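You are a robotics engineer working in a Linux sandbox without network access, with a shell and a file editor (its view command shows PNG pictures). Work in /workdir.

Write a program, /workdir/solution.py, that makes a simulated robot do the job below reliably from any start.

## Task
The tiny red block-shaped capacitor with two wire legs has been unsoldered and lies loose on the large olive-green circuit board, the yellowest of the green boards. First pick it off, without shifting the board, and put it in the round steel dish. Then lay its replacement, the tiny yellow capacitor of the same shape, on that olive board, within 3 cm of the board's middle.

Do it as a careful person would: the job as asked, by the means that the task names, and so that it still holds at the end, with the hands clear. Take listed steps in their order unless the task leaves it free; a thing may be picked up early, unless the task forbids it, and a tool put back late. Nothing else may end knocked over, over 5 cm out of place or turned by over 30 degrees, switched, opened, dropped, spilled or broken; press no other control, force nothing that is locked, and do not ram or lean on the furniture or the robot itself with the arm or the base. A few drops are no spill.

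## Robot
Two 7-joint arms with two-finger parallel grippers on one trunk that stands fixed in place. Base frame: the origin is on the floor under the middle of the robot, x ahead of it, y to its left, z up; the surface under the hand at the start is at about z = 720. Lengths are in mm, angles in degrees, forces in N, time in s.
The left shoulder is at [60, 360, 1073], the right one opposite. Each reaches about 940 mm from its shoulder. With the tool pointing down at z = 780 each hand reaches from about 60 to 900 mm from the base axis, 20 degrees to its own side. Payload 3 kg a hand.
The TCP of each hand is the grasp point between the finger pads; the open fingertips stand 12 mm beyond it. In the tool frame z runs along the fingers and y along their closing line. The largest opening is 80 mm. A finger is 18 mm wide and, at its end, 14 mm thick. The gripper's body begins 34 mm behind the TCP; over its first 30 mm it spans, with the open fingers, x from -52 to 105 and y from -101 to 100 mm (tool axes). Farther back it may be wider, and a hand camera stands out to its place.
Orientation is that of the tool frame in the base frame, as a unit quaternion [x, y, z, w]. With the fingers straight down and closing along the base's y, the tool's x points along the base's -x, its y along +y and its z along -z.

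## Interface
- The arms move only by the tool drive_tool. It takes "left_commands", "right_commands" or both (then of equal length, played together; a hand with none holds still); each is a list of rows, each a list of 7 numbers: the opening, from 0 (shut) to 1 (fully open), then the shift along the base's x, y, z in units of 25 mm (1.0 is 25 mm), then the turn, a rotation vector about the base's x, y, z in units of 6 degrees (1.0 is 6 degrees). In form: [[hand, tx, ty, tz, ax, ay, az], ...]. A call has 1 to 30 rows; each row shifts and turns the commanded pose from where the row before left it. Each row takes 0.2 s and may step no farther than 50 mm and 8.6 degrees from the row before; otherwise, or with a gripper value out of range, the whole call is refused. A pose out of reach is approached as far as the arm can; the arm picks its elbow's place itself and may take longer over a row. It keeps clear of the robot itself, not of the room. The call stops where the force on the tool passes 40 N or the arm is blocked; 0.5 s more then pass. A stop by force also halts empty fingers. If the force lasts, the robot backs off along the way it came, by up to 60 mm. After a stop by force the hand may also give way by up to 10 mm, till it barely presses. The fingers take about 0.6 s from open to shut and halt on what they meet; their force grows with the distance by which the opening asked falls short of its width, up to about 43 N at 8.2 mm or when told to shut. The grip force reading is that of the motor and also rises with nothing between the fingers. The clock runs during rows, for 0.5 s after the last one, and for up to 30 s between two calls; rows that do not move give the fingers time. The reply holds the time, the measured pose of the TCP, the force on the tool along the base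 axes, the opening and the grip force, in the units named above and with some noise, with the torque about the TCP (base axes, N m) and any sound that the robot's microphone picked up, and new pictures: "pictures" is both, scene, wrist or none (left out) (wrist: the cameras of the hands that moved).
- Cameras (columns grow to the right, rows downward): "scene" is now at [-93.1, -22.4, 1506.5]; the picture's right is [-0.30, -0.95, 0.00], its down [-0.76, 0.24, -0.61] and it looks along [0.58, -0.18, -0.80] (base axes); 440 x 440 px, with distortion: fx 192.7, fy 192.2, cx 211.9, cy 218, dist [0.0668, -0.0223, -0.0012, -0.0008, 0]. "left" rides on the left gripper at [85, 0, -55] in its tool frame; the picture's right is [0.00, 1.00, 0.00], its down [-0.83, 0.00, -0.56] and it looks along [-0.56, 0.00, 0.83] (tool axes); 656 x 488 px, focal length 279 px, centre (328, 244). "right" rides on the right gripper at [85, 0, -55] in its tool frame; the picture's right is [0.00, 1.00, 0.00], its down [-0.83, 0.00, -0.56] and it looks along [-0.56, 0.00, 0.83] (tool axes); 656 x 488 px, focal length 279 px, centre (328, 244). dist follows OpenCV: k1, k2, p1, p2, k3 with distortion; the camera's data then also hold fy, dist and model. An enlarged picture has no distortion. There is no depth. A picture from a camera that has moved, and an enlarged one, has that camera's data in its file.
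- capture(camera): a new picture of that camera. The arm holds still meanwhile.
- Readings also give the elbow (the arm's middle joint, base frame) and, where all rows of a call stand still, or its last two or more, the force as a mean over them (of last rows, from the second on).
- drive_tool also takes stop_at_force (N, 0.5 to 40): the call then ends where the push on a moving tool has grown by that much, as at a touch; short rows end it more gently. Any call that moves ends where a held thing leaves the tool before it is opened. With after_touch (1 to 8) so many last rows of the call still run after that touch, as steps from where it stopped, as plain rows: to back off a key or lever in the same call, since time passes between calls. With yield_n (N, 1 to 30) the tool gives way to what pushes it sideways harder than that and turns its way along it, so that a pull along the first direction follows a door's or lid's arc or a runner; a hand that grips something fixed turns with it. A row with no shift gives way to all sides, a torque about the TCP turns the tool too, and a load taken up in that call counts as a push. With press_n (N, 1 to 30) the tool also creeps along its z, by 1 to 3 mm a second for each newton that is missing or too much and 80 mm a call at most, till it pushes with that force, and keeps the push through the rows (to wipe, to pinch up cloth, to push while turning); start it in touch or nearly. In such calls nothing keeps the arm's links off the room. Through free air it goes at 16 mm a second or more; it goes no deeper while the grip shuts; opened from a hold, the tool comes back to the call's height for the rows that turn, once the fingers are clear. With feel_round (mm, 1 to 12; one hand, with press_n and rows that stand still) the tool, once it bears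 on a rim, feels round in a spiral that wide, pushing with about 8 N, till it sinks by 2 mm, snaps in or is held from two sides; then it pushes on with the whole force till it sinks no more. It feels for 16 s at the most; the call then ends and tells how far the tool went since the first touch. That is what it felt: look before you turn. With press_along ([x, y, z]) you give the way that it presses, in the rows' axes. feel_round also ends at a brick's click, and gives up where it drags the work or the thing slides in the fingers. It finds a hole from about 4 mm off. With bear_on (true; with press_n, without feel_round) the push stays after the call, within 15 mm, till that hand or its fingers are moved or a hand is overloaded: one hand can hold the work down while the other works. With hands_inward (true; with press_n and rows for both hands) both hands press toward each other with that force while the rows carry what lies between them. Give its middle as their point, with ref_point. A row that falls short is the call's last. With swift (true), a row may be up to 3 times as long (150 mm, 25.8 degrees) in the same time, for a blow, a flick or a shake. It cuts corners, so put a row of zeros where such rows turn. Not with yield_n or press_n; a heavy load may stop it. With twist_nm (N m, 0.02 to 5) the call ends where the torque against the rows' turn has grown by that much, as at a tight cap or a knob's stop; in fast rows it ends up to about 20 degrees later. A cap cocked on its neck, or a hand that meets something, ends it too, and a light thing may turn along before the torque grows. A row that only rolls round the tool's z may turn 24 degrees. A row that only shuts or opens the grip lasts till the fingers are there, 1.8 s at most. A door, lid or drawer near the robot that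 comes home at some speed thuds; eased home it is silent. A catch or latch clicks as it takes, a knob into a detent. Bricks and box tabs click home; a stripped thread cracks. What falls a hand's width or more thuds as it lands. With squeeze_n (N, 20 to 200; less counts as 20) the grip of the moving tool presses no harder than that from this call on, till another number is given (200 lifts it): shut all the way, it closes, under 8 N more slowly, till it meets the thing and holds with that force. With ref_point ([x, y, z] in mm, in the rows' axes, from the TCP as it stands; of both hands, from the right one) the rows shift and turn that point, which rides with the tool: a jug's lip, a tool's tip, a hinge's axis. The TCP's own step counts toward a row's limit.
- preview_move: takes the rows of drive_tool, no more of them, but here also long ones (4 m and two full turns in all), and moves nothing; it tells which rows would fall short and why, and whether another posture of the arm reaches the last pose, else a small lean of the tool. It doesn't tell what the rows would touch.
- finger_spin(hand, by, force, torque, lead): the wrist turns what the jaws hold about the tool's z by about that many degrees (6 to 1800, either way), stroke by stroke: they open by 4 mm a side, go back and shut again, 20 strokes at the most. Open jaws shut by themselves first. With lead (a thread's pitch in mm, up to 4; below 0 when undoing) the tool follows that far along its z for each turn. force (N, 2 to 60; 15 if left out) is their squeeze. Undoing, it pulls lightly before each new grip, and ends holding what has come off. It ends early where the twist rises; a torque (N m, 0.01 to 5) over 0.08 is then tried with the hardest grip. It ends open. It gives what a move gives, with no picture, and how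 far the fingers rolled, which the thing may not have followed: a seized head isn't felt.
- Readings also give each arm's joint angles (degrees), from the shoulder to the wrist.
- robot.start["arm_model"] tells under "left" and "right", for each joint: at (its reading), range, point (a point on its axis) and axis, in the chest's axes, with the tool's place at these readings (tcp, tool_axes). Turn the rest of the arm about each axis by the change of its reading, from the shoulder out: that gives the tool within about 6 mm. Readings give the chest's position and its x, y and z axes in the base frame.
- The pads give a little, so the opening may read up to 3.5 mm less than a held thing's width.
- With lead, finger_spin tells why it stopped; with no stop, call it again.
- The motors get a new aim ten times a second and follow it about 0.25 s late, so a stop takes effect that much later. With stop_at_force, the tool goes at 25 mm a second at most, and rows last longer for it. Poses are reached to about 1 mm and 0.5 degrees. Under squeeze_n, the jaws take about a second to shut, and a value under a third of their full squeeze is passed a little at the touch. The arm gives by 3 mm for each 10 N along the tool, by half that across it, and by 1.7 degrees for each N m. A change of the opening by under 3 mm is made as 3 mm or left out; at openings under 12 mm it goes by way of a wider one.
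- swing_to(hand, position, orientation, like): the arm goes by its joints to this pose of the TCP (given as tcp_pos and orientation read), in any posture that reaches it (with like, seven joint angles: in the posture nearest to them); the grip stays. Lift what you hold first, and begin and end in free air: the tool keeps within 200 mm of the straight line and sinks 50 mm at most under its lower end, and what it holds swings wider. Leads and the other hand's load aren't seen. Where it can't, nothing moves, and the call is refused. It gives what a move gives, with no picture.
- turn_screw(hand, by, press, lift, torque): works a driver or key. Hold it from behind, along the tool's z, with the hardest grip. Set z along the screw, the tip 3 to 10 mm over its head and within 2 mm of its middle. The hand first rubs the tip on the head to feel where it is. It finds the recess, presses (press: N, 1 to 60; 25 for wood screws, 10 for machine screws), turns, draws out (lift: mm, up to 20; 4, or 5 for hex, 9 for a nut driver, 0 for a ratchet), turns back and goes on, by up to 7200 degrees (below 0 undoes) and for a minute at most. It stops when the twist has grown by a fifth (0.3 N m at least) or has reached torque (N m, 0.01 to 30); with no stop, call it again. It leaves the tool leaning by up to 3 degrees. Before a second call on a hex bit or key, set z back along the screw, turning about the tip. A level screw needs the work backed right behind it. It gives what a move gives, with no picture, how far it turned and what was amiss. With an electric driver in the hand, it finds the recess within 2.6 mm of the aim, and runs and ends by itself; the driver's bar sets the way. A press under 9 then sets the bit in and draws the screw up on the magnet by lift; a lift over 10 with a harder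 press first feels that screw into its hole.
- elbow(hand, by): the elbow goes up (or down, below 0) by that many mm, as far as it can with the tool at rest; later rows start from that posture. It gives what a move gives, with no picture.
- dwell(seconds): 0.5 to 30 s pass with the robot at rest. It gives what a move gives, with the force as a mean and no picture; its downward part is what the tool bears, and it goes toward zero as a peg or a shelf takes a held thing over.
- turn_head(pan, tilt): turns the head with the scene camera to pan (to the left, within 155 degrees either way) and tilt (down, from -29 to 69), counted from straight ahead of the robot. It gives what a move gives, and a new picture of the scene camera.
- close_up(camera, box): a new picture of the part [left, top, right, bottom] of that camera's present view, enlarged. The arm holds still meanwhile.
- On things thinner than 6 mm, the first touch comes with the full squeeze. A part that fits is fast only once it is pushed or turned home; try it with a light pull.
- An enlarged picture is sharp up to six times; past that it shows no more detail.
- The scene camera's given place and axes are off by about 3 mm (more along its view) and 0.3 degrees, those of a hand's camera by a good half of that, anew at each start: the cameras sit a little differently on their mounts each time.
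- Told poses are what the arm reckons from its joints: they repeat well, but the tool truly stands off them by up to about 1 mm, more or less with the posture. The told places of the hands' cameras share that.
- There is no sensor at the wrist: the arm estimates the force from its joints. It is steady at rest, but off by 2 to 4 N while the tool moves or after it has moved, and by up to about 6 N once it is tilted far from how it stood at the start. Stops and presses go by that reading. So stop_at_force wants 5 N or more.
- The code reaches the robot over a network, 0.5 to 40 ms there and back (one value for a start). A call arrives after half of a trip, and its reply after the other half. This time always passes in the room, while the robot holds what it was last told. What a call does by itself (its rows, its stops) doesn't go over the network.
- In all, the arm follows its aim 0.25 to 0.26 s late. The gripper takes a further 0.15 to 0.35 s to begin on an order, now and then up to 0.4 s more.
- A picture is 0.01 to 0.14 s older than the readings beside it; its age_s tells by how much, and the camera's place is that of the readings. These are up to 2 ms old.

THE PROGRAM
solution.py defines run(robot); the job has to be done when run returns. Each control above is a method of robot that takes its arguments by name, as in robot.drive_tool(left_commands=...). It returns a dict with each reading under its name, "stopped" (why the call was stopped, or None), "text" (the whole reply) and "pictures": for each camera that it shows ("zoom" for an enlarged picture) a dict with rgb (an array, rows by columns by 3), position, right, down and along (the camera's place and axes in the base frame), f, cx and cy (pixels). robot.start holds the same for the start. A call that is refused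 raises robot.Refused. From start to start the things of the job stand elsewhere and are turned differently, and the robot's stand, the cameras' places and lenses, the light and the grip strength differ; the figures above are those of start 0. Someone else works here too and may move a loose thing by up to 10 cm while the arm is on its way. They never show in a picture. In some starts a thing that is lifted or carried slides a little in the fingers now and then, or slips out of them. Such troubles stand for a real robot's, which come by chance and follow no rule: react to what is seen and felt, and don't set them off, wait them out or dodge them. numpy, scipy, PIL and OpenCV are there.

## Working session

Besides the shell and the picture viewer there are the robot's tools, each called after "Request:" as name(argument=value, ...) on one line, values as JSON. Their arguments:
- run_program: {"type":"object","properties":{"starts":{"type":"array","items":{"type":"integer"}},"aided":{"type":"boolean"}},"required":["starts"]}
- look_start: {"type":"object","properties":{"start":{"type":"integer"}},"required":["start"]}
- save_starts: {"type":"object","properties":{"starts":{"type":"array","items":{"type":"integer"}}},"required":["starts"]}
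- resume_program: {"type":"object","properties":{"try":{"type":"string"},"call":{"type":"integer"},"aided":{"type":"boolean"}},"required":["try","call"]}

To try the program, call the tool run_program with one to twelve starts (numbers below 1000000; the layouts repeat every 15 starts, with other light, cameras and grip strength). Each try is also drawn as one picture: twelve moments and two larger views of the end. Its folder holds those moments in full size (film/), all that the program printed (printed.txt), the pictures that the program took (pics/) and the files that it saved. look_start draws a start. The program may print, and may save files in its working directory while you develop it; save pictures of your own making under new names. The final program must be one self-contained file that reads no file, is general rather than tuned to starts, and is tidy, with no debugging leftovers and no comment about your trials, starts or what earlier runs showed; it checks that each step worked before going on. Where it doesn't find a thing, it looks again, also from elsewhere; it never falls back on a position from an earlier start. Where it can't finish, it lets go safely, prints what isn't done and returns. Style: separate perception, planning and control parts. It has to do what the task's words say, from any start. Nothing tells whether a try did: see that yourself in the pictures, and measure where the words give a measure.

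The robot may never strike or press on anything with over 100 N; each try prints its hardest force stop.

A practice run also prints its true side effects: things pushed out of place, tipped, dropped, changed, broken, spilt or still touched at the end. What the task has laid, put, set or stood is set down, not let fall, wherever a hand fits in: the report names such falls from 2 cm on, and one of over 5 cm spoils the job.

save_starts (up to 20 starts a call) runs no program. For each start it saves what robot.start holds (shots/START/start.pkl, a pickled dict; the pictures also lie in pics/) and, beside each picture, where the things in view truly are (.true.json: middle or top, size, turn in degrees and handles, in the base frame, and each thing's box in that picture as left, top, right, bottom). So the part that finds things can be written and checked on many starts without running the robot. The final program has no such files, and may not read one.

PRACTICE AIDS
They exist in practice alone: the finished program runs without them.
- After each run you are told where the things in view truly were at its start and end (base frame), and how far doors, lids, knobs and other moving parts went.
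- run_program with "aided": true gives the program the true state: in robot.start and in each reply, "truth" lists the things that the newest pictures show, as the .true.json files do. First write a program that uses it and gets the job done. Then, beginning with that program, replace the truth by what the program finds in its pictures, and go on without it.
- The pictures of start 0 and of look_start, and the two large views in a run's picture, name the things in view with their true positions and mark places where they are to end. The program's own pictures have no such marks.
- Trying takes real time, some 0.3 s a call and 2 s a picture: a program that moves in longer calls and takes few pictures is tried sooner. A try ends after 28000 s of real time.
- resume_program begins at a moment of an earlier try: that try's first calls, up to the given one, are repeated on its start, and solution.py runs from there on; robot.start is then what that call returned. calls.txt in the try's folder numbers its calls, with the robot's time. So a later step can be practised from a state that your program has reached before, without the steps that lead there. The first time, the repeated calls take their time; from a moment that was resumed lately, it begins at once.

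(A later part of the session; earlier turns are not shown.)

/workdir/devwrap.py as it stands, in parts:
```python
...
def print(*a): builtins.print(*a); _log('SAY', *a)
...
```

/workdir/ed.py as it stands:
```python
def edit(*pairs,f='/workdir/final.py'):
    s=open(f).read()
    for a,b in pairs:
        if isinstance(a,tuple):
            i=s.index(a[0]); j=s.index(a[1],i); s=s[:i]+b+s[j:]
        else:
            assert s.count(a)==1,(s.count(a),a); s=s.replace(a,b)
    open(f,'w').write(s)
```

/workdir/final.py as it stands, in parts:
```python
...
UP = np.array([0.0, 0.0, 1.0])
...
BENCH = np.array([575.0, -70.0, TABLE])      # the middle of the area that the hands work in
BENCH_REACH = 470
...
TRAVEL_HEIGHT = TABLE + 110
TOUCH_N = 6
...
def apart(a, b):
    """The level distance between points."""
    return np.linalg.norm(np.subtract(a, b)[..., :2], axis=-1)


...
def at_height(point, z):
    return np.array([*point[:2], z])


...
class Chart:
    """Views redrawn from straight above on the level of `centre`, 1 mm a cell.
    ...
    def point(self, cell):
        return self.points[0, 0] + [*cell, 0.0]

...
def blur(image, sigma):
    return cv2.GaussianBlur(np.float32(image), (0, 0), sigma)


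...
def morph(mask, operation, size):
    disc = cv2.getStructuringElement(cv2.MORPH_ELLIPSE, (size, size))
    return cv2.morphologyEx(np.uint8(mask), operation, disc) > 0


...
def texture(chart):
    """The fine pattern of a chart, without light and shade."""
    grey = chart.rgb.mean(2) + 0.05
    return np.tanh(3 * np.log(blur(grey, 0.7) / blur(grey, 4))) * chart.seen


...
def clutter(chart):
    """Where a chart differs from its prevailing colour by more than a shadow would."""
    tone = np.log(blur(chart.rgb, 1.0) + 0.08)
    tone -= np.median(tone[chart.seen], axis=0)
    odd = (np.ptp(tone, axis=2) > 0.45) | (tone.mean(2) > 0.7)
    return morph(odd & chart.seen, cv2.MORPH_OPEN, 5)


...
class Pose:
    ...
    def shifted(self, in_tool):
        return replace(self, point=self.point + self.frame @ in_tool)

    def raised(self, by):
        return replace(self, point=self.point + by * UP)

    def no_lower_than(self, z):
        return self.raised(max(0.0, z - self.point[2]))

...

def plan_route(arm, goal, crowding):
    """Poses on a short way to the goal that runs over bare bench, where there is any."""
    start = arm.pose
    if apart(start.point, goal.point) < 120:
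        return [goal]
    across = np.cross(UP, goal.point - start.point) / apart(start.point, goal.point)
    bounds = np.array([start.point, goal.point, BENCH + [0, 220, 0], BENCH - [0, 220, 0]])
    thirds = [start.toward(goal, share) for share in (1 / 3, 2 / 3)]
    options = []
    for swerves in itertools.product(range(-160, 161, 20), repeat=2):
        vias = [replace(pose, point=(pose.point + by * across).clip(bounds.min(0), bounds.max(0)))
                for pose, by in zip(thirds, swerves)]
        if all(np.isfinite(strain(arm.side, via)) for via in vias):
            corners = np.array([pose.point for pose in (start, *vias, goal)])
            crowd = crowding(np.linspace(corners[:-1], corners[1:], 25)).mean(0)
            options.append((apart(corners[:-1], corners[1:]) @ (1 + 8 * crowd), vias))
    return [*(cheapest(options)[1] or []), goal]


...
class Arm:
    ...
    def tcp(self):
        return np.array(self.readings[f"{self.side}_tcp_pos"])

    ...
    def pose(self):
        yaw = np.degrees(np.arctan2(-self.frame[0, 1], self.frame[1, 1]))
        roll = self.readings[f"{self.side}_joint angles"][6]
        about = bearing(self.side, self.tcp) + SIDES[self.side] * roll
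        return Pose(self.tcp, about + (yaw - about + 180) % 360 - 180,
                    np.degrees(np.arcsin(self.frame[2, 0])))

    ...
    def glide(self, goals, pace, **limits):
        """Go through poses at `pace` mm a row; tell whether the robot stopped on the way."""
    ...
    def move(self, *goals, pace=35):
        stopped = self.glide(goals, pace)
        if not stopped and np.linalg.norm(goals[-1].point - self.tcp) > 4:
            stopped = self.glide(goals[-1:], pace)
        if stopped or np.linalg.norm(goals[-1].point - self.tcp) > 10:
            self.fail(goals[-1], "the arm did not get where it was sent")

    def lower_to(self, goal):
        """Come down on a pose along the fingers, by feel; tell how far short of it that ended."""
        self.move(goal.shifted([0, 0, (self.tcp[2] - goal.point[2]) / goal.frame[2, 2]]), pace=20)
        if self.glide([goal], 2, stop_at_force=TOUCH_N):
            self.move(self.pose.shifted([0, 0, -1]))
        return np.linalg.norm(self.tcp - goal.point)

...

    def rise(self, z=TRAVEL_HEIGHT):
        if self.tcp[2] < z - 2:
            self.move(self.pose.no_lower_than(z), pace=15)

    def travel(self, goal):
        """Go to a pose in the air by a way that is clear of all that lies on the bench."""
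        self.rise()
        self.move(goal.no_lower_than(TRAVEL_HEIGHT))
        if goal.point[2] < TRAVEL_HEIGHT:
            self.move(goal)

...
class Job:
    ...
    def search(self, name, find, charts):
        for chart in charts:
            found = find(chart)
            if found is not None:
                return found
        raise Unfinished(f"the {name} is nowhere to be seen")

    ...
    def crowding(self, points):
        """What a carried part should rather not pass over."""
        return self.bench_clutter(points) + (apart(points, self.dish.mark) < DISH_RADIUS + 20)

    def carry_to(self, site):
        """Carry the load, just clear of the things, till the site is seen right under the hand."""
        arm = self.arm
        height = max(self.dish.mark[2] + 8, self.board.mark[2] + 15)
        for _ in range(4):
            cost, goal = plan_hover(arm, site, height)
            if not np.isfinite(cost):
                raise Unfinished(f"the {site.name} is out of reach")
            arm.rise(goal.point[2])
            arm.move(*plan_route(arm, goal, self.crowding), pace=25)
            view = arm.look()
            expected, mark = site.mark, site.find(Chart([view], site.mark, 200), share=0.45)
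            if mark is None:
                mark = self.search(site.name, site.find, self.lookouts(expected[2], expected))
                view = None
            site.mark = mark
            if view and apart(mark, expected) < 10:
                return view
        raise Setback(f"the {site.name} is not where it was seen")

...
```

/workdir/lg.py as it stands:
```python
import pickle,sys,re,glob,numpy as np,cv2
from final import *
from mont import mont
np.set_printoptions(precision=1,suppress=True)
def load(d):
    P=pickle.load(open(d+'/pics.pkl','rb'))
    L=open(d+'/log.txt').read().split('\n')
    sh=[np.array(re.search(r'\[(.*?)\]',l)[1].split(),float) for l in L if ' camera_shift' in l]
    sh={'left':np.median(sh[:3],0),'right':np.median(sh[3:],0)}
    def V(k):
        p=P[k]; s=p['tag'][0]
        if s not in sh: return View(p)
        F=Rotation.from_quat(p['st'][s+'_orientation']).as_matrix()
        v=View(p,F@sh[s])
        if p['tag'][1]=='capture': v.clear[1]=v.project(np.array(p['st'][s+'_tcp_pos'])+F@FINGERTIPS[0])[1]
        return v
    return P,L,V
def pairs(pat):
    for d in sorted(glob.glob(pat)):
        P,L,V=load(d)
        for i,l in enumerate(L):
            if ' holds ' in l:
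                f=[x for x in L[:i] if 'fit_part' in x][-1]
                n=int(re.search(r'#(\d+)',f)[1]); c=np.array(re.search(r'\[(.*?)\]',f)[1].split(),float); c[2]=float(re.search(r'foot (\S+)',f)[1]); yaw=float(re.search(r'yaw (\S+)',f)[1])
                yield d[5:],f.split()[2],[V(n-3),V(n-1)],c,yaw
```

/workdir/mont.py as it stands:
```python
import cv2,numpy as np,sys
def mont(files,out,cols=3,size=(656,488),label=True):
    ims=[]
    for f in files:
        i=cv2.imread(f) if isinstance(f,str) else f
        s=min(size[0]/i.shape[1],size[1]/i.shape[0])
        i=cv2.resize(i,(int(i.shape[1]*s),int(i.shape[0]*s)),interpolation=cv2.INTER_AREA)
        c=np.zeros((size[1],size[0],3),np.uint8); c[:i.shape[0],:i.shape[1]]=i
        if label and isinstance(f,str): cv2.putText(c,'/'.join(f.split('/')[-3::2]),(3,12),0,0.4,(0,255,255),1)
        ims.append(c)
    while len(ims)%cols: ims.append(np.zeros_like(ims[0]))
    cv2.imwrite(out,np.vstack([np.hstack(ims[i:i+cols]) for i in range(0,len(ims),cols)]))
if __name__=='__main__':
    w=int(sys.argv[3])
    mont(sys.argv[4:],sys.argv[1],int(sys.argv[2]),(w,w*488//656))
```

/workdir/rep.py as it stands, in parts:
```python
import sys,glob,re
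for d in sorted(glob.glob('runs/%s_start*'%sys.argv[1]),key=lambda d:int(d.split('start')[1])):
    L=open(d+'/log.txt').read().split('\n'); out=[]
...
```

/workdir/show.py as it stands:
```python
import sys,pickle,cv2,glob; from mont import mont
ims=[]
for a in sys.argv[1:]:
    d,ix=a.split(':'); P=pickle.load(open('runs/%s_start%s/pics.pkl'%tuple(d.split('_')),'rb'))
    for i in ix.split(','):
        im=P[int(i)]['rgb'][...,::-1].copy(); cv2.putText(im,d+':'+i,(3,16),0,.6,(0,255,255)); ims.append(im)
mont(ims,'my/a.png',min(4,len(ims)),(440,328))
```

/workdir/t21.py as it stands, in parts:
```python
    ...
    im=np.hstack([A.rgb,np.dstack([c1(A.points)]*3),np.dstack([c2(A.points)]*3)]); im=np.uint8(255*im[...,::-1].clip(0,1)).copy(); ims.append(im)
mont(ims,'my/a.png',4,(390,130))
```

View /workdir/runs/009_start28/film.png

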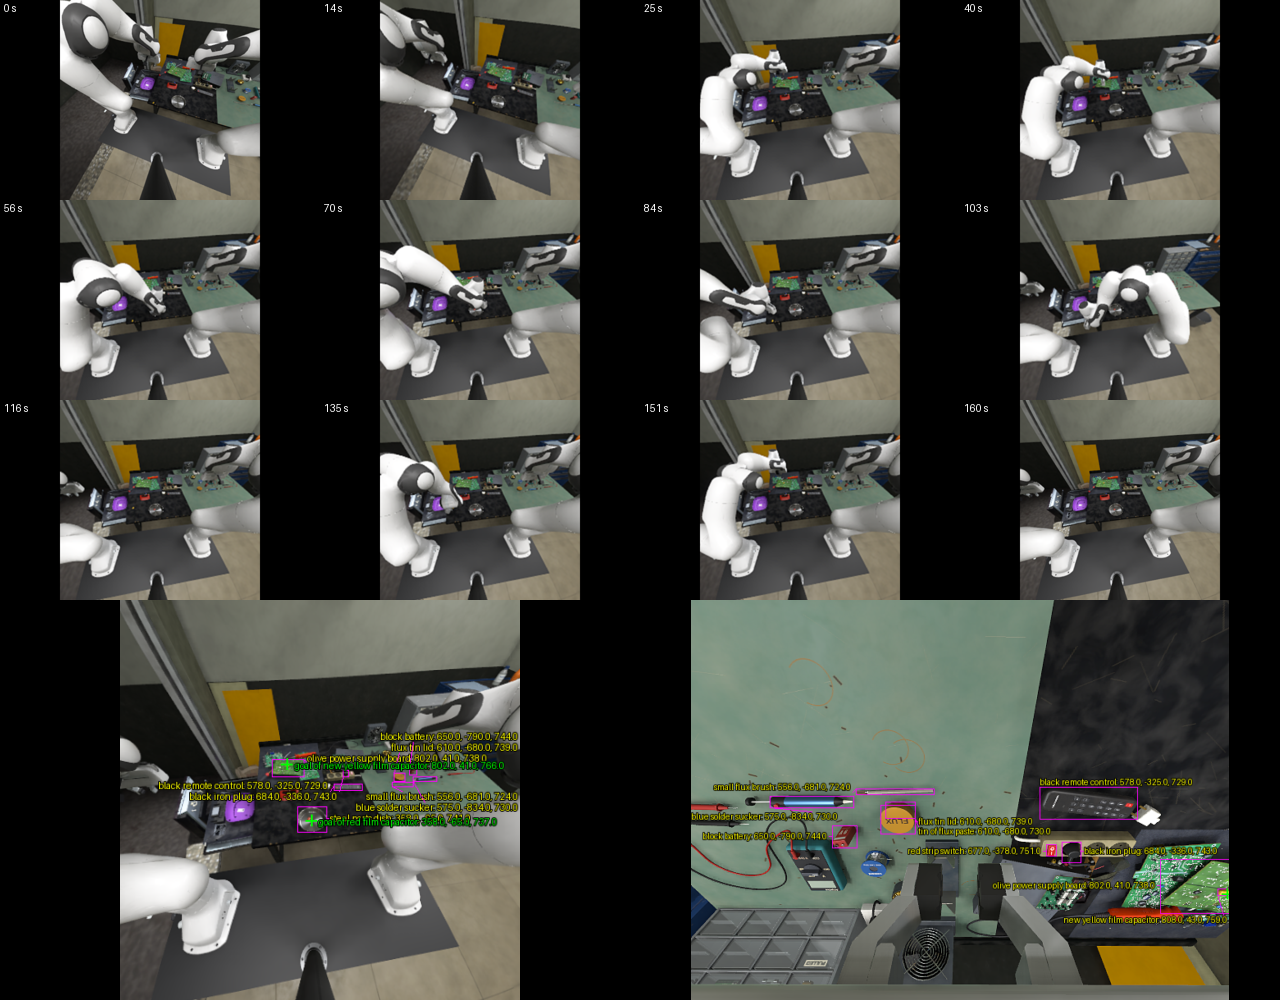

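```bash
cd /workdir && for s in 008_start21 009_start24 009_start27; do grep -h -m2 "plan_grip" runs/$s/log.txt; grep -B2 -m1 "set_opening 0" runs/$s/log.txt; done | cut -c1-170; cat > t22.py <<'E'
from lg import *
ims=[]
for d in sorted(glob.glob('runs/%s_start*'%sys.argv[1])):
    P,L,V=load(d)
    c=Chart([V(k) for k in range(7,11)],BENCH+20*UP,BENCH_REACH)
    f=blur(morph(clutter(c), cv2.MORPH_DILATE, 41), 15)
    c=Chart([V(k) for k in range(7,11)],BENCH,BENCH_REACH)
    im=np.uint8(255*np.sqrt(c.rgb[...,::-1].clip(0,1))).copy()
    cs,_=cv2.findContours(np.uint8(f>.3),cv2.RETR_LIST,cv2.CHAIN_APPROX_SIMPLE); cv2.drawContours(im,cs,-1,(255,255,0),2)
    px=lambda p:tuple(int(v) for v in (np.array(p)[:2]-c.points[0,0,:2]))
    last=None
    for i,l in enumerate(L):
        if ' glide ' in l:
            g=np.array(re.search(r'\[(.*?)\]',l)[1].split(),float); via=eval(re.search(r'via (.*) err',l)[1])
            if 'plan_route' in L[i-1]: cv2.polylines(im,[np.array([px(p) for p in [last,*via,g]])],False,(0,255,255),3)
            last=g
    im=np.ascontiguousarray(im[40:880,60:900].transpose(1,0,2)[::-1,::-1]); cv2.putText(im,d[5:],(3,34),0,1.2,(0,255,255),2); ims.append(im)
mont(ims,'my/a.png',4,(420,420))
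E
python t22.py 009
```

```text
30.5 plan_grip left 52 [812.5  -9.1 771.1] -181 21 [#17 0.1s]
30.5 plan_grip right 48 [812.6  -9.1 770.9] 179 18 [#17 0.1s]
42.0 glide right [812.3  -8.5 770.4] 181 18 via [] err [ 0.1  0.3 -0.3] w 25.9 F [-0.7, 0.4, 0.4] j [  18   73   14   52  -31   42 -140] d 700 [#21 0.0s]
42.0 lower_to 0.5 [#21 0.0s]
43.7 set_opening 0 -> 13.8 [#21 0.0s]
32.7 plan_grip left 67 [812.   -9.  770.2] -181 21 [#17 0.1s]
32.7 plan_grip right 63 [812.1  -9.  769.9] 179 18 [#17 0.0s]
44.5 glide left [812.6  -8.8 771.2] -181 21 via [] err [-0.1 -0.3 -0. ] w 25.9 F [-0.4, -0.2, 3.1] j [  21   74   11   51  -29   40 -139] d 702 [#21 0.0s]
44.5 lower_to 0.3 [#21 0.0s]
46.2 set_opening 0 -> 13.7 [#21 0.0s]
36.5 plan_grip left 47 [812.9  92.6 769.2] 79 3 [#17 0.1s]
36.5 plan_grip right 95 [811.3  92.6 771.7] 179 39 [#17 0.1s]
49.5 glide left [812.8  92.  769.4] 80 3 via [] err [ 0. -0. -1.] w 32.9 F [-1.2, 0.0, 0.5] j [ 25  78 -16  38  20  65  93] d 716 [#21 0.0s]
49.5 lower_to 1.0 [#21 0.0s]
50.6 set_opening 0 -> 20.7 [#21 0.0s]
```

View /workdir/my/a.png

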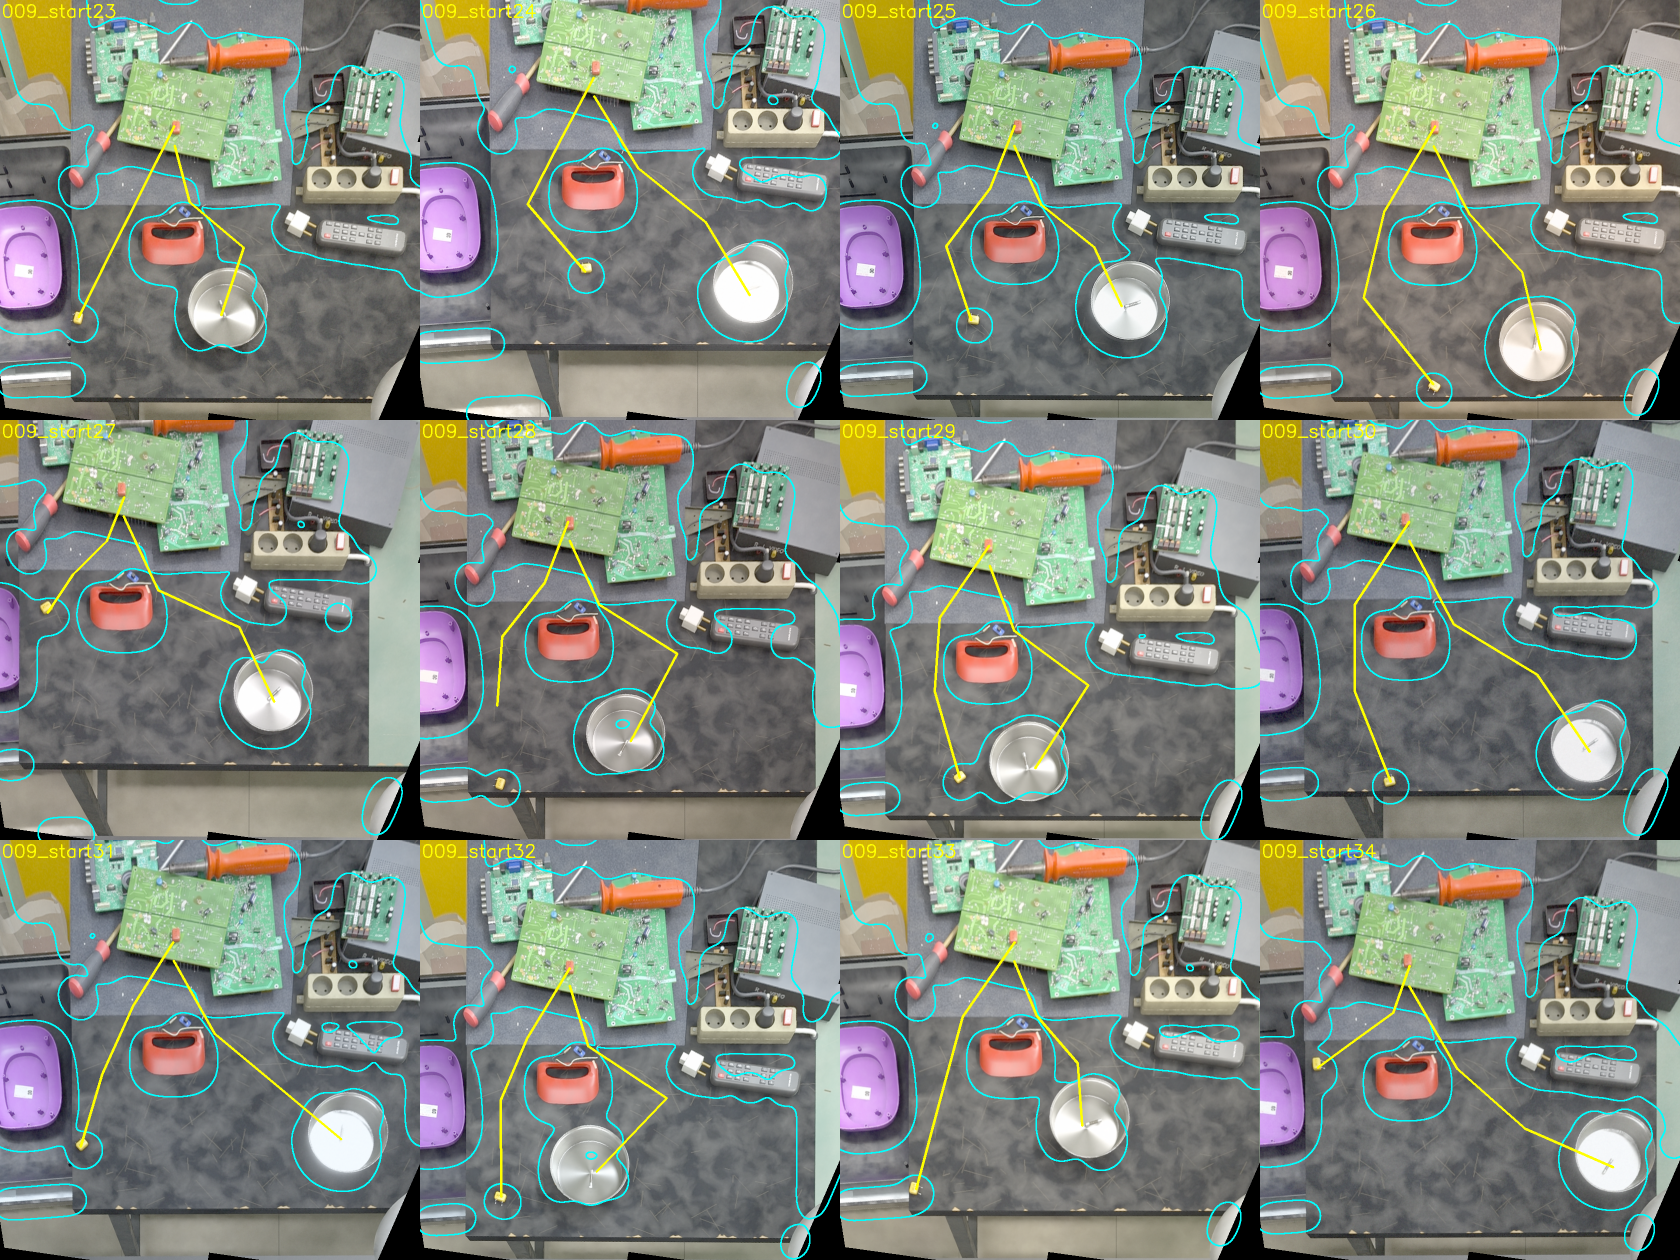

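```bash
cd /workdir && python show.py 008_21:21,23 009_24:21,23 009_27:21,23 009_28:23,52 009_31:43 009_33:43 009_34:43,46; cat > t23.py <<'E'
from lg import *
# board movement: register hand pictures against the first ones of the same camera
for d in sys.argv[1:]:
    P,L,V=load('runs/'+d)
    m=np.array(re.search(r'\[(.*?)\]',[l for l in L if 'find_board' in l][1])[1].split(),float)
    sc=[k for k,p in enumerate(P) if p['tag']==('scene','close_up')]
    ref=None
    for g in range(0,len(sc),4):
        t=np.float32(texture(Chart([V(k) for k in sc[g:g+4]],m,70)))
        if ref is None: ref=t; continue
        cc,W=cv2.findTransformECC(ref,t,np.eye(2,3,dtype=np.float32),cv2.MOTION_EUCLIDEAN)
        print(d,'survey',g//4,'shift',(W@[70,70,1]-70).round(2).tolist(),'turn %.2f'%np.degrees(np.arctan2(W[1,0],W[0,0])),round(cc,2))
E
python t23.py $(cd runs; ls -d 009_* 008_*)
```

```text
008_start0 survey 1 shift [0.09, -0.03] turn -0.02 0.95
008_start16 survey 1 shift [-0.09, 0.09] turn -0.01 0.97
008_start17 survey 1 shift [-0.01, -0.02] turn -0.01 0.97
008_start18 survey 1 shift [0.05, -0.08] turn -0.01 0.96
008_start19 survey 1 shift [-0.03, 0.02] turn -0.02 0.97
008_start20 survey 1 shift [-0.0, 0.02] turn -0.01 0.96
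008_start21 survey 1 shift [0.07, 0.19] turn -0.09 0.96
008_start22 survey 1 shift [0.06, -0.08] turn -0.01 0.96
009_start23 survey 1 shift [0.04, 0.07] turn -0.01 0.96
009_start24 survey 1 shift [0.03, -0.02] turn 0.00 0.96
009_start25 survey 1 shift [0.01, 0.07] turn -0.01 0.96
009_start26 survey 1 shift [-0.08, 0.06] turn -0.01 0.96
009_start27 survey 1 shift [-0.12, -0.03] turn -0.01 0.96
009_start28 survey 1 shift [-0.38, 0.2] turn -0.19 0.95
009_start29 survey 1 shift [0.02, 0.03] turn -0.01 0.97
009_start30 survey 1 shift [-0.0, 0.11] turn -0.02 0.95
009_start31 survey 1 shift [-0.1, 0.02] turn -0.00 0.96
009_start32 survey 1 shift [-0.12, 0.05] turn -0.02 0.97
009_start33 survey 1 shift [-0.17, -0.02] turn -0.05 0.96
009_start34 survey 1 shift [-0.02, 0.02] turn -0.00 0.96
```

View /workdir/my/a.png

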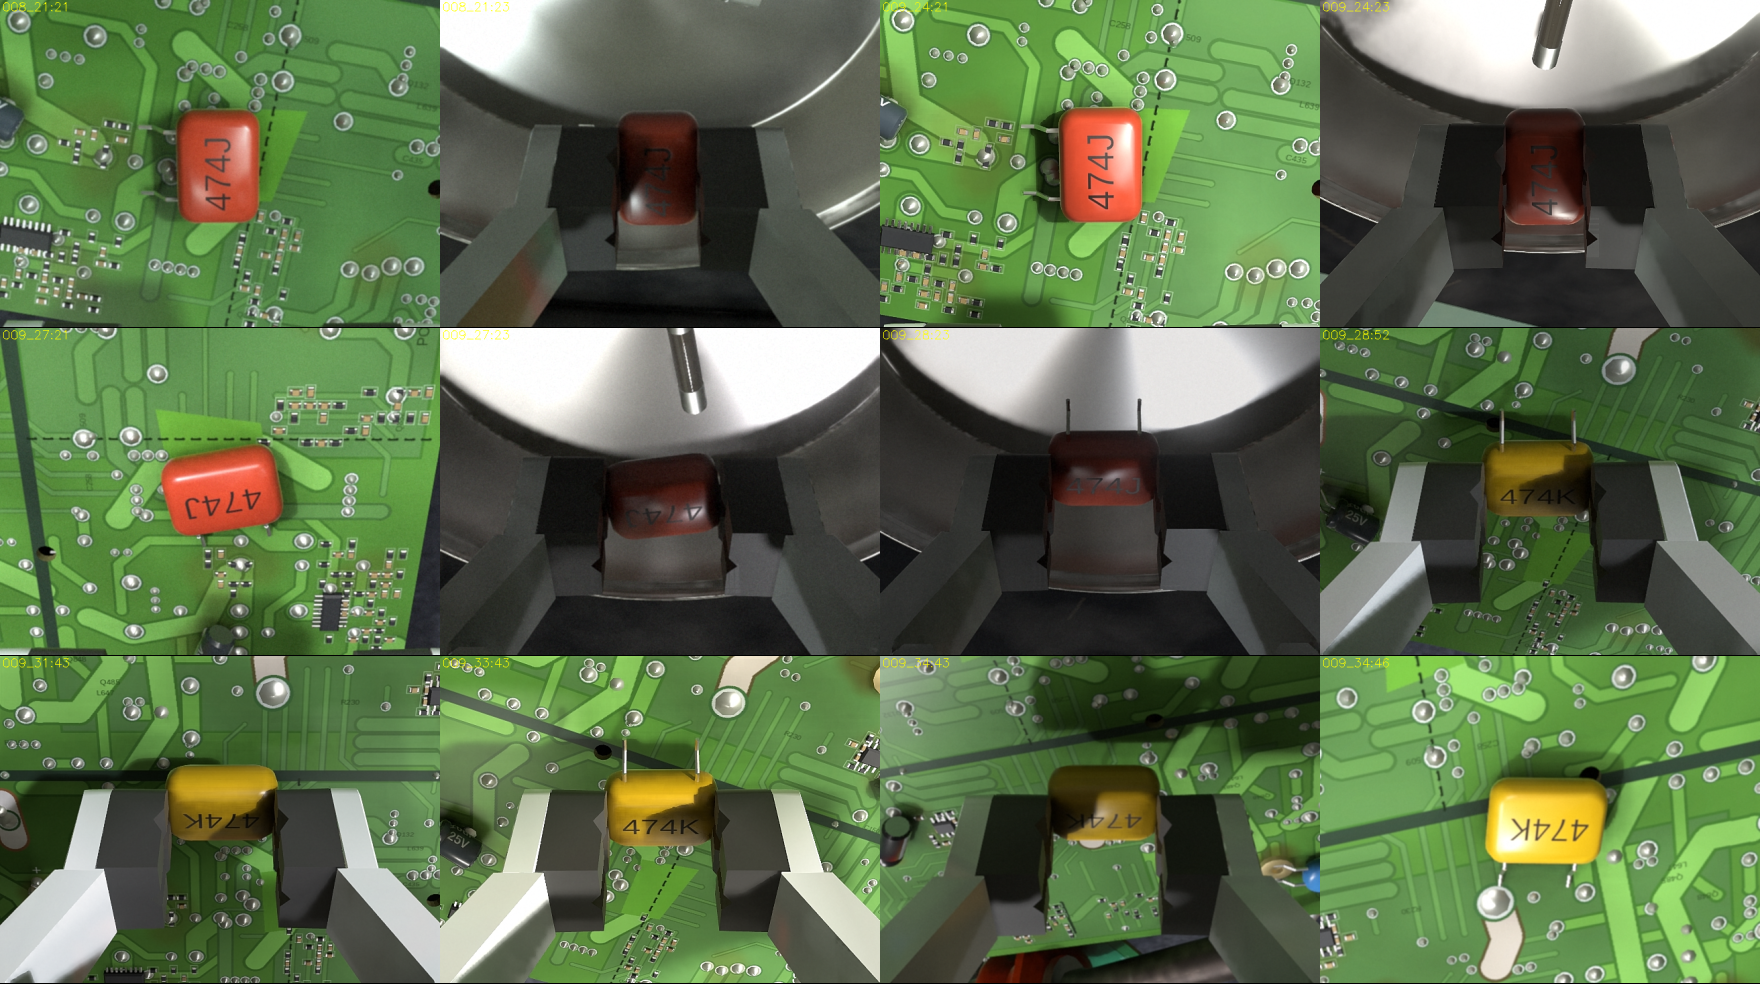

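```bash
cd /workdir && cat > e2.py <<'E'
from ed import edit
edit(('''        if self.glide([goal], 2, stop_at_force=TOUCH_N):
            self.move(self.pose.shifted([0, 0, -1]))
''','''        stages = goal.shifted([0, 0, -4]), goal
        if any(self.glide([stage], 2, stop_at_force=TOUCH_N) for stage in stages):
            self.move(self.pose.shifted([0, 0, -1]))
'''),
('''def plan_route(''','''def plan_lift(start, z, crowding):
    """Poses up to a height; over bare bench they slant inward, away from the bench's edges."""
    top = start.no_lower_than(z)
    inward = at_height(BENCH - start.point, 0) / max(apart(BENCH, start.point), 1)
    ahead = start.point + np.outer([60, 80], inward)
    if z - start.point[2] < 30 or crowding(ahead).max() > 0.2:
        return [top]
    return [start.raised(12), replace(top, point=top.point + 40 * inward)]


def plan_route('''),
('''            arm.rise(goal.point[2])
''','''            arm.move(*plan_lift(arm.pose, goal.point[2], self.crowding), pace=15)
'''),
('''    def rise(self, z=TRAVEL_HEIGHT):
        if self.tcp[2] < z - 2:
            self.move(self.pose.no_lower_than(z), pace=15)

''',''),
('''        self.rise()
''','''        if self.tcp[2] < TRAVEL_HEIGHT - 2:
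            self.move(self.pose.no_lower_than(TRAVEL_HEIGHT), pace=15)
'''),
)
E
python e2.py; grep -n "rise" final.py; cat final.py devwrap.py > solution.py
```

```text
(no output)
```

Request:
run_program(starts=[35,36,37,38,39,42,48,51])

```text
start 35: the program ran to its end; ended at 127 s after 104 calls; force stops 0; side effects: none; picture: runs/010_start35/film.png
truly, at the start (base frame, mm): red film capacitor middle [763.0, -5.0, 759.0], turned -90.0 degrees; steel parts dish middle [386.0, -320.0, 741.0], turned -174.0 degrees; new yellow film capacitor middle [582.0, 104.0, 724.0], turned 68.0 degrees; olive power supply board middle [803.0, -9.0, 738.0], turned -101.0 degrees; cut-off white plug middle [606.0, -255.0, 727.0], turned -118.0 degrees; black remote control middle [578.0, -375.0, 729.0], turned -8.0 degrees; slate capacitor middle [704.0, -97.0, 744.0], turned 132.0 degrees; black iron plug middle [684.0, -385.0, 743.0], turned -90.0 degrees; cream wire offcut middle [608.0, -15.0, 733.0]; small clear cup middle [738.0, -257.0, 730.0], turned -48.0 degrees; red handle housing middle [568.0, -3.0, 730.0], turned -89.0 degrees; tiny blue sensor board middle [635.0, -26.0, 724.0], turned -40.0 degrees; red strip switch middle [677.0, -427.0, 751.0], turned to -12.0 degrees (shut -12.0, open 12.0); fat black capacitor middle [773.0, -123.0, 747.0], turned 87.0 degrees; long screwdriver middle [851.0, 75.0, 730.0], turned -35.0 degrees; cut jack lead middle [637.0, -2.0, 722.0], turned -90.0 degrees
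truly, at the end (base frame, mm): red film capacitor middle [381.0, -297.0, 738.0], turned -79.0 degrees; steel parts dish middle [386.0, -320.0, 741.0], turned -174.0 degrees; new yellow film capacitor middle [796.0, -7.0, 759.0], turned -11.0 degrees; olive power supply board middle [803.0, -9.0, 738.0], turned -101.0 degrees; blackened glass fuse middle [377.0, -331.0, 737.0], turned -144.0 degrees; small flux brush middle [556.0, -730.0, 724.0], turned -88.0 degrees; flux tin lid middle [610.0, -730.0, 739.0], turned -90.0 degrees; black remote control middle [578.0, -375.0, 729.0], turned -8.0 degrees; tin of flux paste middle [610.0, -730.0, 730.0], turned -90.0 degrees; red strip switch middle [677.0, -427.0, 751.0], turned to -12.0 degrees (shut -12.0, open 12.0); black iron plug middle [684.0, -385.0, 743.0], turned -90.0 degrees
truly, parts that move: red strip switch turns from -12 (shut) to 12 (open) degrees: -12 at the start, -12 to -12 on the way, -12 at the end
Done: the red capacitor lies in the dish, the yellow one on the board's middle.

start 36: the program ran to its end; ended at 115 s after 102 calls; force stops 0; side effects: red film capacitor was let fall 3 cm into its place; picture: runs/010_start36/film.png
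truly, at the start (base frame, mm): red film capacitor middle [813.0, -5.0, 759.0], turned -90.0 degrees; steel parts dish middle [425.0, -387.0, 741.0], turned 43.0 degrees; new yellow film capacitor middle [481.0, 135.0, 724.0], turned 179.0 degrees; olive power supply board middle [853.0, -9.0, 738.0], turned -101.0 degrees; blackened glass fuse middle [426.0, -373.0, 737.0], turned 73.0 degrees; red handle housing middle [618.0, -3.0, 730.0], turned -89.0 degrees; cut-off white plug middle [656.0, -255.0, 727.0], turned -118.0 degrees; cream wire offcut middle [658.0, -15.0, 733.0]; black remote control middle [628.0, -375.0, 729.0], turned -8.0 degrees; tiny blue sensor board middle [685.0, -26.0, 724.0], turned -40.0 degrees; long screwdriver middle [901.0, 75.0, 730.0], turned -35.0 degrees; black iron plug middle [734.0, -385.0, 743.0], turned -90.0 degrees; red strip switch middle [727.0, -427.0, 751.0], turned to -12.0 degrees (shut -12.0, open 12.0)
truly, at the end (base frame, mm): red film capacitor middle [440.0, -402.0, 738.0], turned 64.0 degrees; steel parts dish middle [425.0, -387.0, 741.0], turned 43.0 degrees; new yellow film capacitor middle [844.0, -11.0, 759.0], turned 22.0 degrees; olive power supply board middle [853.0, -9.0, 738.0], turned -101.0 degrees; blackened glass fuse middle [426.0, -373.0, 737.0], turned 73.0 degrees; small flux brush middle [606.0, -730.0, 724.0], turned -88.0 degrees; black remote control middle [628.0, -375.0, 729.0], turned -8.0 degrees; flux tin lid middle [660.0, -730.0, 739.0], turned -90.0 degrees; tin of flux paste middle [660.0, -730.0, 730.0], turned -90.0 degrees; black iron plug middle [734.0, -385.0, 743.0], turned -90.0 degrees
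truly, parts that move: red strip switch turns from -12 (shut) to 12 (open) degrees: -12 at the start, -12 to -12 on the way, -12 at the end
The red capacitor: it slipped out of the fingers; trying again.
Done: the red capacitor lies in the dish, the yellow one on the board's middle.

start 37: the program ran to its end; ended at 124 s after 105 calls; force stops 0; side effects: none; picture: runs/010_start37/film.png
truly, at the start (base frame, mm): red film capacitor middle [763.0, 95.0, 759.0], turned -90.0 degrees; steel parts dish middle [370.0, -221.0, 741.0], turned 16.0 degrees; new yellow film capacitor middle [478.0, 155.0, 724.0], turned -29.0 degrees; olive power supply board middle [803.0, 91.0, 738.0], turned -101.0 degrees; black remote control middle [578.0, -275.0, 729.0], turned -8.0 degrees; black iron plug middle [684.0, -286.0, 743.0], turned -90.0 degrees; red strip switch middle [677.0, -328.0, 751.0], turned to -12.0 degrees (shut -12.0, open 12.0); cut-off white plug middle [606.0, -155.0, 727.0], turned -118.0 degrees; red handle housing middle [568.0, 97.0, 730.0], turned -89.0 degrees; cream wire offcut middle [608.0, 85.0, 733.0]; small clear cup middle [738.0, -157.0, 730.0], turned -48.0 degrees; jack lead's cut tail middle [625.0, 118.0, 721.0]; amplifier board middle [811.0, -274.0, 767.0], turned -99.0 degrees; cut jack lead middle [637.0, 98.0, 722.0], turned -90.0 degrees; long brown button board middle [774.0, -211.0, 726.0], turned -87.0 degrees; tiny blue sensor board middle [635.0, 74.0, 724.0], turned -40.0 degrees
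truly, at the end (base frame, mm): red film capacitor middle [343.0, -226.0, 738.0], turned 13.0 degrees; steel parts dish middle [370.0, -221.0, 741.0], turned 16.0 degrees; new yellow film capacitor middle [800.0, 92.0, 759.0], turned -20.0 degrees; olive power supply board middle [803.0, 91.0, 738.0], turned -101.0 degrees; small flux brush middle [556.0, -631.0, 724.0], turned -88.0 degrees; flux tin lid middle [610.0, -630.0, 739.0], turned -90.0 degrees; tin of flux paste middle [610.0, -630.0, 730.0], turned -90.0 degrees; block battery middle [650.0, -740.0, 744.0], turned -80.0 degrees; blue solder sucker middle [575.0, -784.0, 730.0], turned -90.0 degrees; solder sucker release button middle [575.0, -842.0, 743.0], slid to -0.0 (shut 0.0, open 3.0); black remote control middle [578.0, -275.0, 729.0], turned -8.0 degrees; red strip switch middle [677.0, -328.0, 751.0], turned to -12.0 degrees (shut -12.0, open 12.0)
truly, parts that move: red strip switch turns from -12 (shut) to 12 (open) degrees: -12 at the start, -12 to -12 on the way, -12 at the end; solder sucker release button slides from 0 (shut) to 3 (open) mm: -0 at the start, -0 to -0 on the way, -0 at the end
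Done: the red capacitor lies in the dish, the yellow one on the board's middle.

start 38: the program ran to its end; ended at 110 s after 96 calls; force stops 0; side effects: red film capacitor was let fall 3 cm into its place; picture: runs/010_start38/film.png
truly, at the start (base frame, mm): red film capacitor middle [713.0, -5.0, 759.0], turned -90.0 degrees; steel parts dish middle [370.0, -108.0, 741.0], turned -12.0 degrees; new yellow film capacitor middle [372.0, 188.0, 724.0], turned -105.0 degrees; olive power supply board middle [753.0, -9.0, 738.0], turned -101.0 degrees; cut-off white plug middle [556.0, -255.0, 727.0], turned -118.0 degrees; small clear cup middle [688.0, -257.0, 730.0], turned -48.0 degrees; slate capacitor middle [654.0, -97.0, 744.0], turned 132.0 degrees; black iron plug middle [634.0, -386.0, 743.0], turned -90.0 degrees; fat black capacitor middle [723.0, -123.0, 747.0], turned 87.0 degrees; black remote control middle [528.0, -375.0, 729.0], turned -8.0 degrees; red speaker wire middle [724.0, -303.0, 723.0]; black cable offcut middle [749.0, -265.0, 728.0]; long brown button board middle [724.0, -311.0, 726.0], turned -87.0 degrees; teal disc capacitor middle [754.0, -131.0, 743.0], turned -53.0 degrees; bent shield plate middle [759.0, -281.0, 731.0], turned -90.0 degrees; amplifier board middle [761.0, -374.0, 767.0], turned -99.0 degrees
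truly, at the end (base frame, mm): steel parts dish middle [370.0, -108.0, 741.0], turned -12.0 degrees; new yellow film capacitor middle [749.0, -6.0, 759.0], turned -29.0 degrees; olive power supply board middle [753.0, -9.0, 738.0], turned -101.0 degrees; small flux brush middle [506.0, -731.0, 724.0], turned -88.0 degrees; flux tin lid middle [560.0, -730.0, 739.0], turned -90.0 degrees; black remote control middle [528.0, -375.0, 729.0], turned -8.0 degrees; red strip switch middle [627.0, -428.0, 751.0], turned to -12.0 degrees (shut -12.0, open 12.0); tin of flux paste middle [560.0, -730.0, 730.0], turned -90.0 degrees; black iron plug middle [634.0, -386.0, 743.0], turned -90.0 degrees; block battery middle [600.0, -840.0, 744.0], turned -80.0 degrees; soldering iron rest middle [730.0, -650.0, 753.0], turned -90.0 degrees; cut-off white plug middle [556.0, -255.0, 727.0], turned -118.0 degrees
truly, parts that move: red strip switch turns from -12 (shut) to 12 (open) degrees: -12 at the start, -12 to -12 on the way, -12 at the end
The red capacitor: it slipped out of the fingers; trying again.
Done: the red capacitor lies in the dish, the yellow one on the board's middle.

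start 39: the program ran to its end; ended at 124 s after 105 calls; force stops 0; side effects: none; picture: runs/010_start39/film.png
truly, at the start (base frame, mm): red film capacitor middle [813.0, -5.0, 759.0], turned -90.0 degrees; steel parts dish middle [409.0, -305.0, 741.0], turned -103.0 degrees; new yellow film capacitor middle [466.0, 10.0, 724.0], turned -174.0 degrees; olive power supply board middle [853.0, -9.0, 738.0], turned -101.0 degrees; long screwdriver middle [901.0, 74.0, 730.0], turned -35.0 degrees; blackened glass fuse middle [417.0, -317.0, 737.0], turned -73.0 degrees; jack lead's cut tail middle [675.0, 18.0, 721.0]; red handle housing middle [618.0, -3.0, 730.0], turned -89.0 degrees; small grey capacitor middle [825.0, 35.0, 759.0], turned -121.0 degrees; cream wire offcut middle [658.0, -15.0, 733.0]; cut jack lead middle [687.0, -2.0, 722.0], turned -90.0 degrees; black remote control middle [628.0, -375.0, 729.0], turned -8.0 degrees; cut-off white plug middle [656.0, -255.0, 727.0], turned -118.0 degrees; tiny blue sensor board middle [685.0, -26.0, 724.0], turned -40.0 degrees; black iron plug middle [734.0, -386.0, 743.0], turned -90.0 degrees; round mini speaker middle [939.0, 79.0, 740.0], turned -90.0 degrees
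truly, at the end (base frame, mm): red film capacitor middle [392.0, -291.0, 738.0], turned 39.0 degrees; steel parts dish middle [409.0, -305.0, 741.0], turned -103.0 degrees; new yellow film capacitor middle [847.0, -12.0, 759.0], turned 23.0 degrees; olive power supply board middle [853.0, -9.0, 738.0], turned -101.0 degrees; blackened glass fuse middle [417.0, -317.0, 737.0], turned -73.0 degrees; small flux brush middle [606.0, -731.0, 724.0], turned -88.0 degrees; black remote control middle [628.0, -375.0, 729.0], turned -8.0 degrees; flux tin lid middle [660.0, -730.0, 739.0], turned -90.0 degrees; tin of flux paste middle [660.0, -730.0, 730.0], turned -90.0 degrees; black iron plug middle [734.0, -386.0, 743.0], turned -90.0 degrees
truly, parts that move: red strip switch turns from -12 (shut) to 12 (open) degrees: -12 at the start, -12 to -12 on the way, -12 at the end
Done: the red capacitor lies in the dish, the yellow one on the board's middle.

start 42: the program ran to its end; ended at 133 s after 107 calls; force stops 0; side effects: none; picture: runs/010_start42/film.png
truly, at the start (base frame, mm): red film capacitor middle [813.0, 95.0, 759.0], turned -90.0 degrees; steel parts dish middle [432.0, -197.0, 741.0], turned -76.0 degrees; new yellow film capacitor middle [623.0, 246.0, 724.0], turned -148.0 degrees; olive power supply board middle [853.0, 91.0, 738.0], turned -101.0 degrees; cut-off white plug middle [656.0, -155.0, 727.0], turned -118.0 degrees; black iron plug middle [734.0, -285.0, 743.0], turned -90.0 degrees; small clear cup middle [788.0, -157.0, 730.0], turned -48.0 degrees; black remote control middle [628.0, -275.0, 729.0], turned -8.0 degrees; red strip switch middle [727.0, -327.0, 751.0], turned to -12.0 degrees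 (shut -12.0, open 12.0); amplifier board middle [861.0, -274.0, 767.0], turned -99.0 degrees; slate capacitor middle [754.0, 3.0, 744.0], turned 132.0 degrees; red speaker wire middle [824.0, -203.0, 723.0]; long brown button board middle [824.0, -211.0, 726.0], turned -87.0 degrees; black cable offcut middle [849.0, -165.0, 728.0]; fat black capacitor middle [823.0, -23.0, 747.0], turned 87.0 degrees; bent shield plate middle [859.0, -181.0, 731.0], turned -90.0 degrees
truly, at the end (base frame, mm): red film capacitor middle [419.0, -205.0, 738.0], turned 115.0 degrees; steel parts dish middle [432.0, -197.0, 741.0], turned -76.0 degrees; new yellow film capacitor middle [849.0, 86.0, 759.0], turned 41.0 degrees; olive power supply board middle [853.0, 91.0, 738.0], turned -101.0 degrees; small flux brush middle [606.0, -630.0, 724.0], turned -88.0 degrees; flux tin lid middle [660.0, -630.0, 739.0], turned -90.0 degrees; tin of flux paste middle [660.0, -630.0, 730.0], turned -90.0 degrees; blue solder sucker middle [625.0, -783.0, 730.0], turned -90.0 degrees; block battery middle [700.0, -740.0, 744.0], turned -80.0 degrees
truly, parts that move: red strip switch turns from -12 (shut) to 12 (open) degrees: -12 at the start, -12 to -12 on the way, -12 at the end
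The red capacitor: the arm did not get where it was sent; trying again.
Done: the red capacitor lies in the dish, the yellow one on the board's middle.

start 48: the program ran to its end; ended at 124 s after 103 calls; force stops 0; side effects: none; picture: runs/010_start48/film.png
truly, at the start (base frame, mm): red film capacitor middle [763.0, -5.0, 759.0], turned -90.0 degrees; steel parts dish middle [421.0, -152.0, 741.0], turned -103.0 degrees; olive power supply board middle [803.0, -9.0, 738.0], turned -101.0 degrees; cut-off white plug middle [606.0, -255.0, 727.0], turned -118.0 degrees; slate capacitor middle [704.0, -97.0, 744.0], turned 132.0 degrees; cream wire offcut middle [608.0, -15.0, 733.0]; red handle housing middle [568.0, -3.0, 730.0], turned -89.0 degrees; tiny blue sensor board middle [635.0, -26.0, 724.0], turned -40.0 degrees; cut jack lead middle [637.0, -2.0, 722.0], turned -90.0 degrees; fat black capacitor middle [773.0, -123.0, 747.0], turned 87.0 degrees; small clear cup middle [738.0, -257.0, 730.0], turned -48.0 degrees; black remote control middle [578.0, -375.0, 729.0], turned -8.0 degrees; black iron plug middle [684.0, -386.0, 743.0], turned -90.0 degrees; small black capacitor middle [810.0, -69.0, 759.0], turned 134.0 degrees; long screwdriver middle [851.0, 74.0, 730.0], turned -35.0 degrees; long television board middle [827.0, -134.0, 732.0], turned -83.0 degrees
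truly, at the end (base frame, mm): red film capacitor middle [406.0, -129.0, 738.0], turned -53.0 degrees; steel parts dish middle [421.0, -152.0, 741.0], turned -103.0 degrees; new yellow film capacitor middle [809.0, -6.0, 759.0], turned -155.0 degrees; olive power supply board middle [803.0, -9.0, 738.0], turned -101.0 degrees; small flux brush middle [556.0, -731.0, 724.0], turned -88.0 degrees; flux tin lid middle [610.0, -730.0, 739.0], turned -90.0 degrees; black remote control middle [578.0, -375.0, 729.0], turned -8.0 degrees; tin of flux paste middle [610.0, -730.0, 730.0], turned -90.0 degrees; red strip switch middle [677.0, -428.0, 751.0], turned to -12.0 degrees (shut -12.0, open 12.0); black iron plug middle [684.0, -386.0, 743.0], turned -90.0 degrees
truly, parts that move: red strip switch turns from -12 (shut) to 12 (open) degrees: -12 at the start, -12 to -12 on the way, -12 at the end
Done: the red capacitor lies in the dish, the yellow one on the board's middle.

start 51: the program ran to its end; ended at 125 s after 108 calls; force stops 0; side effects: none; picture: runs/010_start51/film.png
truly, at the start (base frame, mm): red film capacitor middle [813.0, -5.0, 759.0], turned -90.0 degrees; steel parts dish middle [425.0, -387.0, 741.0], turned 43.0 degrees; new yellow film capacitor middle [481.0, 135.0, 724.0], turned 179.0 degrees; olive power supply board middle [853.0, -9.0, 738.0], turned -101.0 degrees; cut-off white plug middle [656.0, -255.0, 727.0], turned -118.0 degrees; blackened glass fuse middle [426.0, -373.0, 737.0], turned 73.0 degrees; black remote control middle [628.0, -375.0, 729.0], turned -8.0 degrees; black iron plug middle [734.0, -386.0, 743.0], turned -90.0 degrees; red strip switch middle [727.0, -428.0,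 751.0], turned to -12.0 degrees (shut -12.0, open 12.0); slate capacitor middle [754.0, -97.0, 744.0], turned 132.0 degrees; small clear cup middle [788.0, -257.0, 730.0], turned -48.0 degrees; cream wire offcut middle [658.0, -15.0, 733.0]; red handle housing middle [618.0, -3.0, 730.0], turned -89.0 degrees; tiny blue sensor board middle [685.0, -26.0, 724.0], turned -40.0 degrees; long brown button board middle [824.0, -311.0, 726.0], turned -87.0 degrees; cut jack lead middle [687.0, -2.0, 722.0], turned -90.0 degrees
truly, at the end (base frame, mm): red film capacitor middle [445.0, -399.0, 738.0], turned 71.0 degrees; steel parts dish middle [425.0, -387.0, 741.0], turned 43.0 degrees; new yellow film capacitor middle [858.0, -3.0, 766.0], turned 138.0 degrees; olive power supply board middle [853.0, -9.0, 738.0], turned -101.0 degrees; blackened glass fuse middle [426.0, -373.0, 737.0], turned 73.0 degrees; small flux brush middle [606.0, -731.0, 724.0], turned -88.0 degrees; black remote control middle [628.0, -375.0, 729.0], turned -8.0 degrees; flux tin lid middle [660.0, -730.0, 739.0], turned -90.0 degrees; tin of flux paste middle [660.0, -730.0, 730.0], turned -90.0 degrees; black iron plug middle [734.0, -386.0, 743.0], turned -90.0 degrees
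truly, parts that move: red strip switch turns from -12 (shut) to 12 (open) degrees: -12 at the start, -12 to -12 on the way, -12 at the end
Done: the red capacitor lies in the dish, the yellow one on the board's middle.
```

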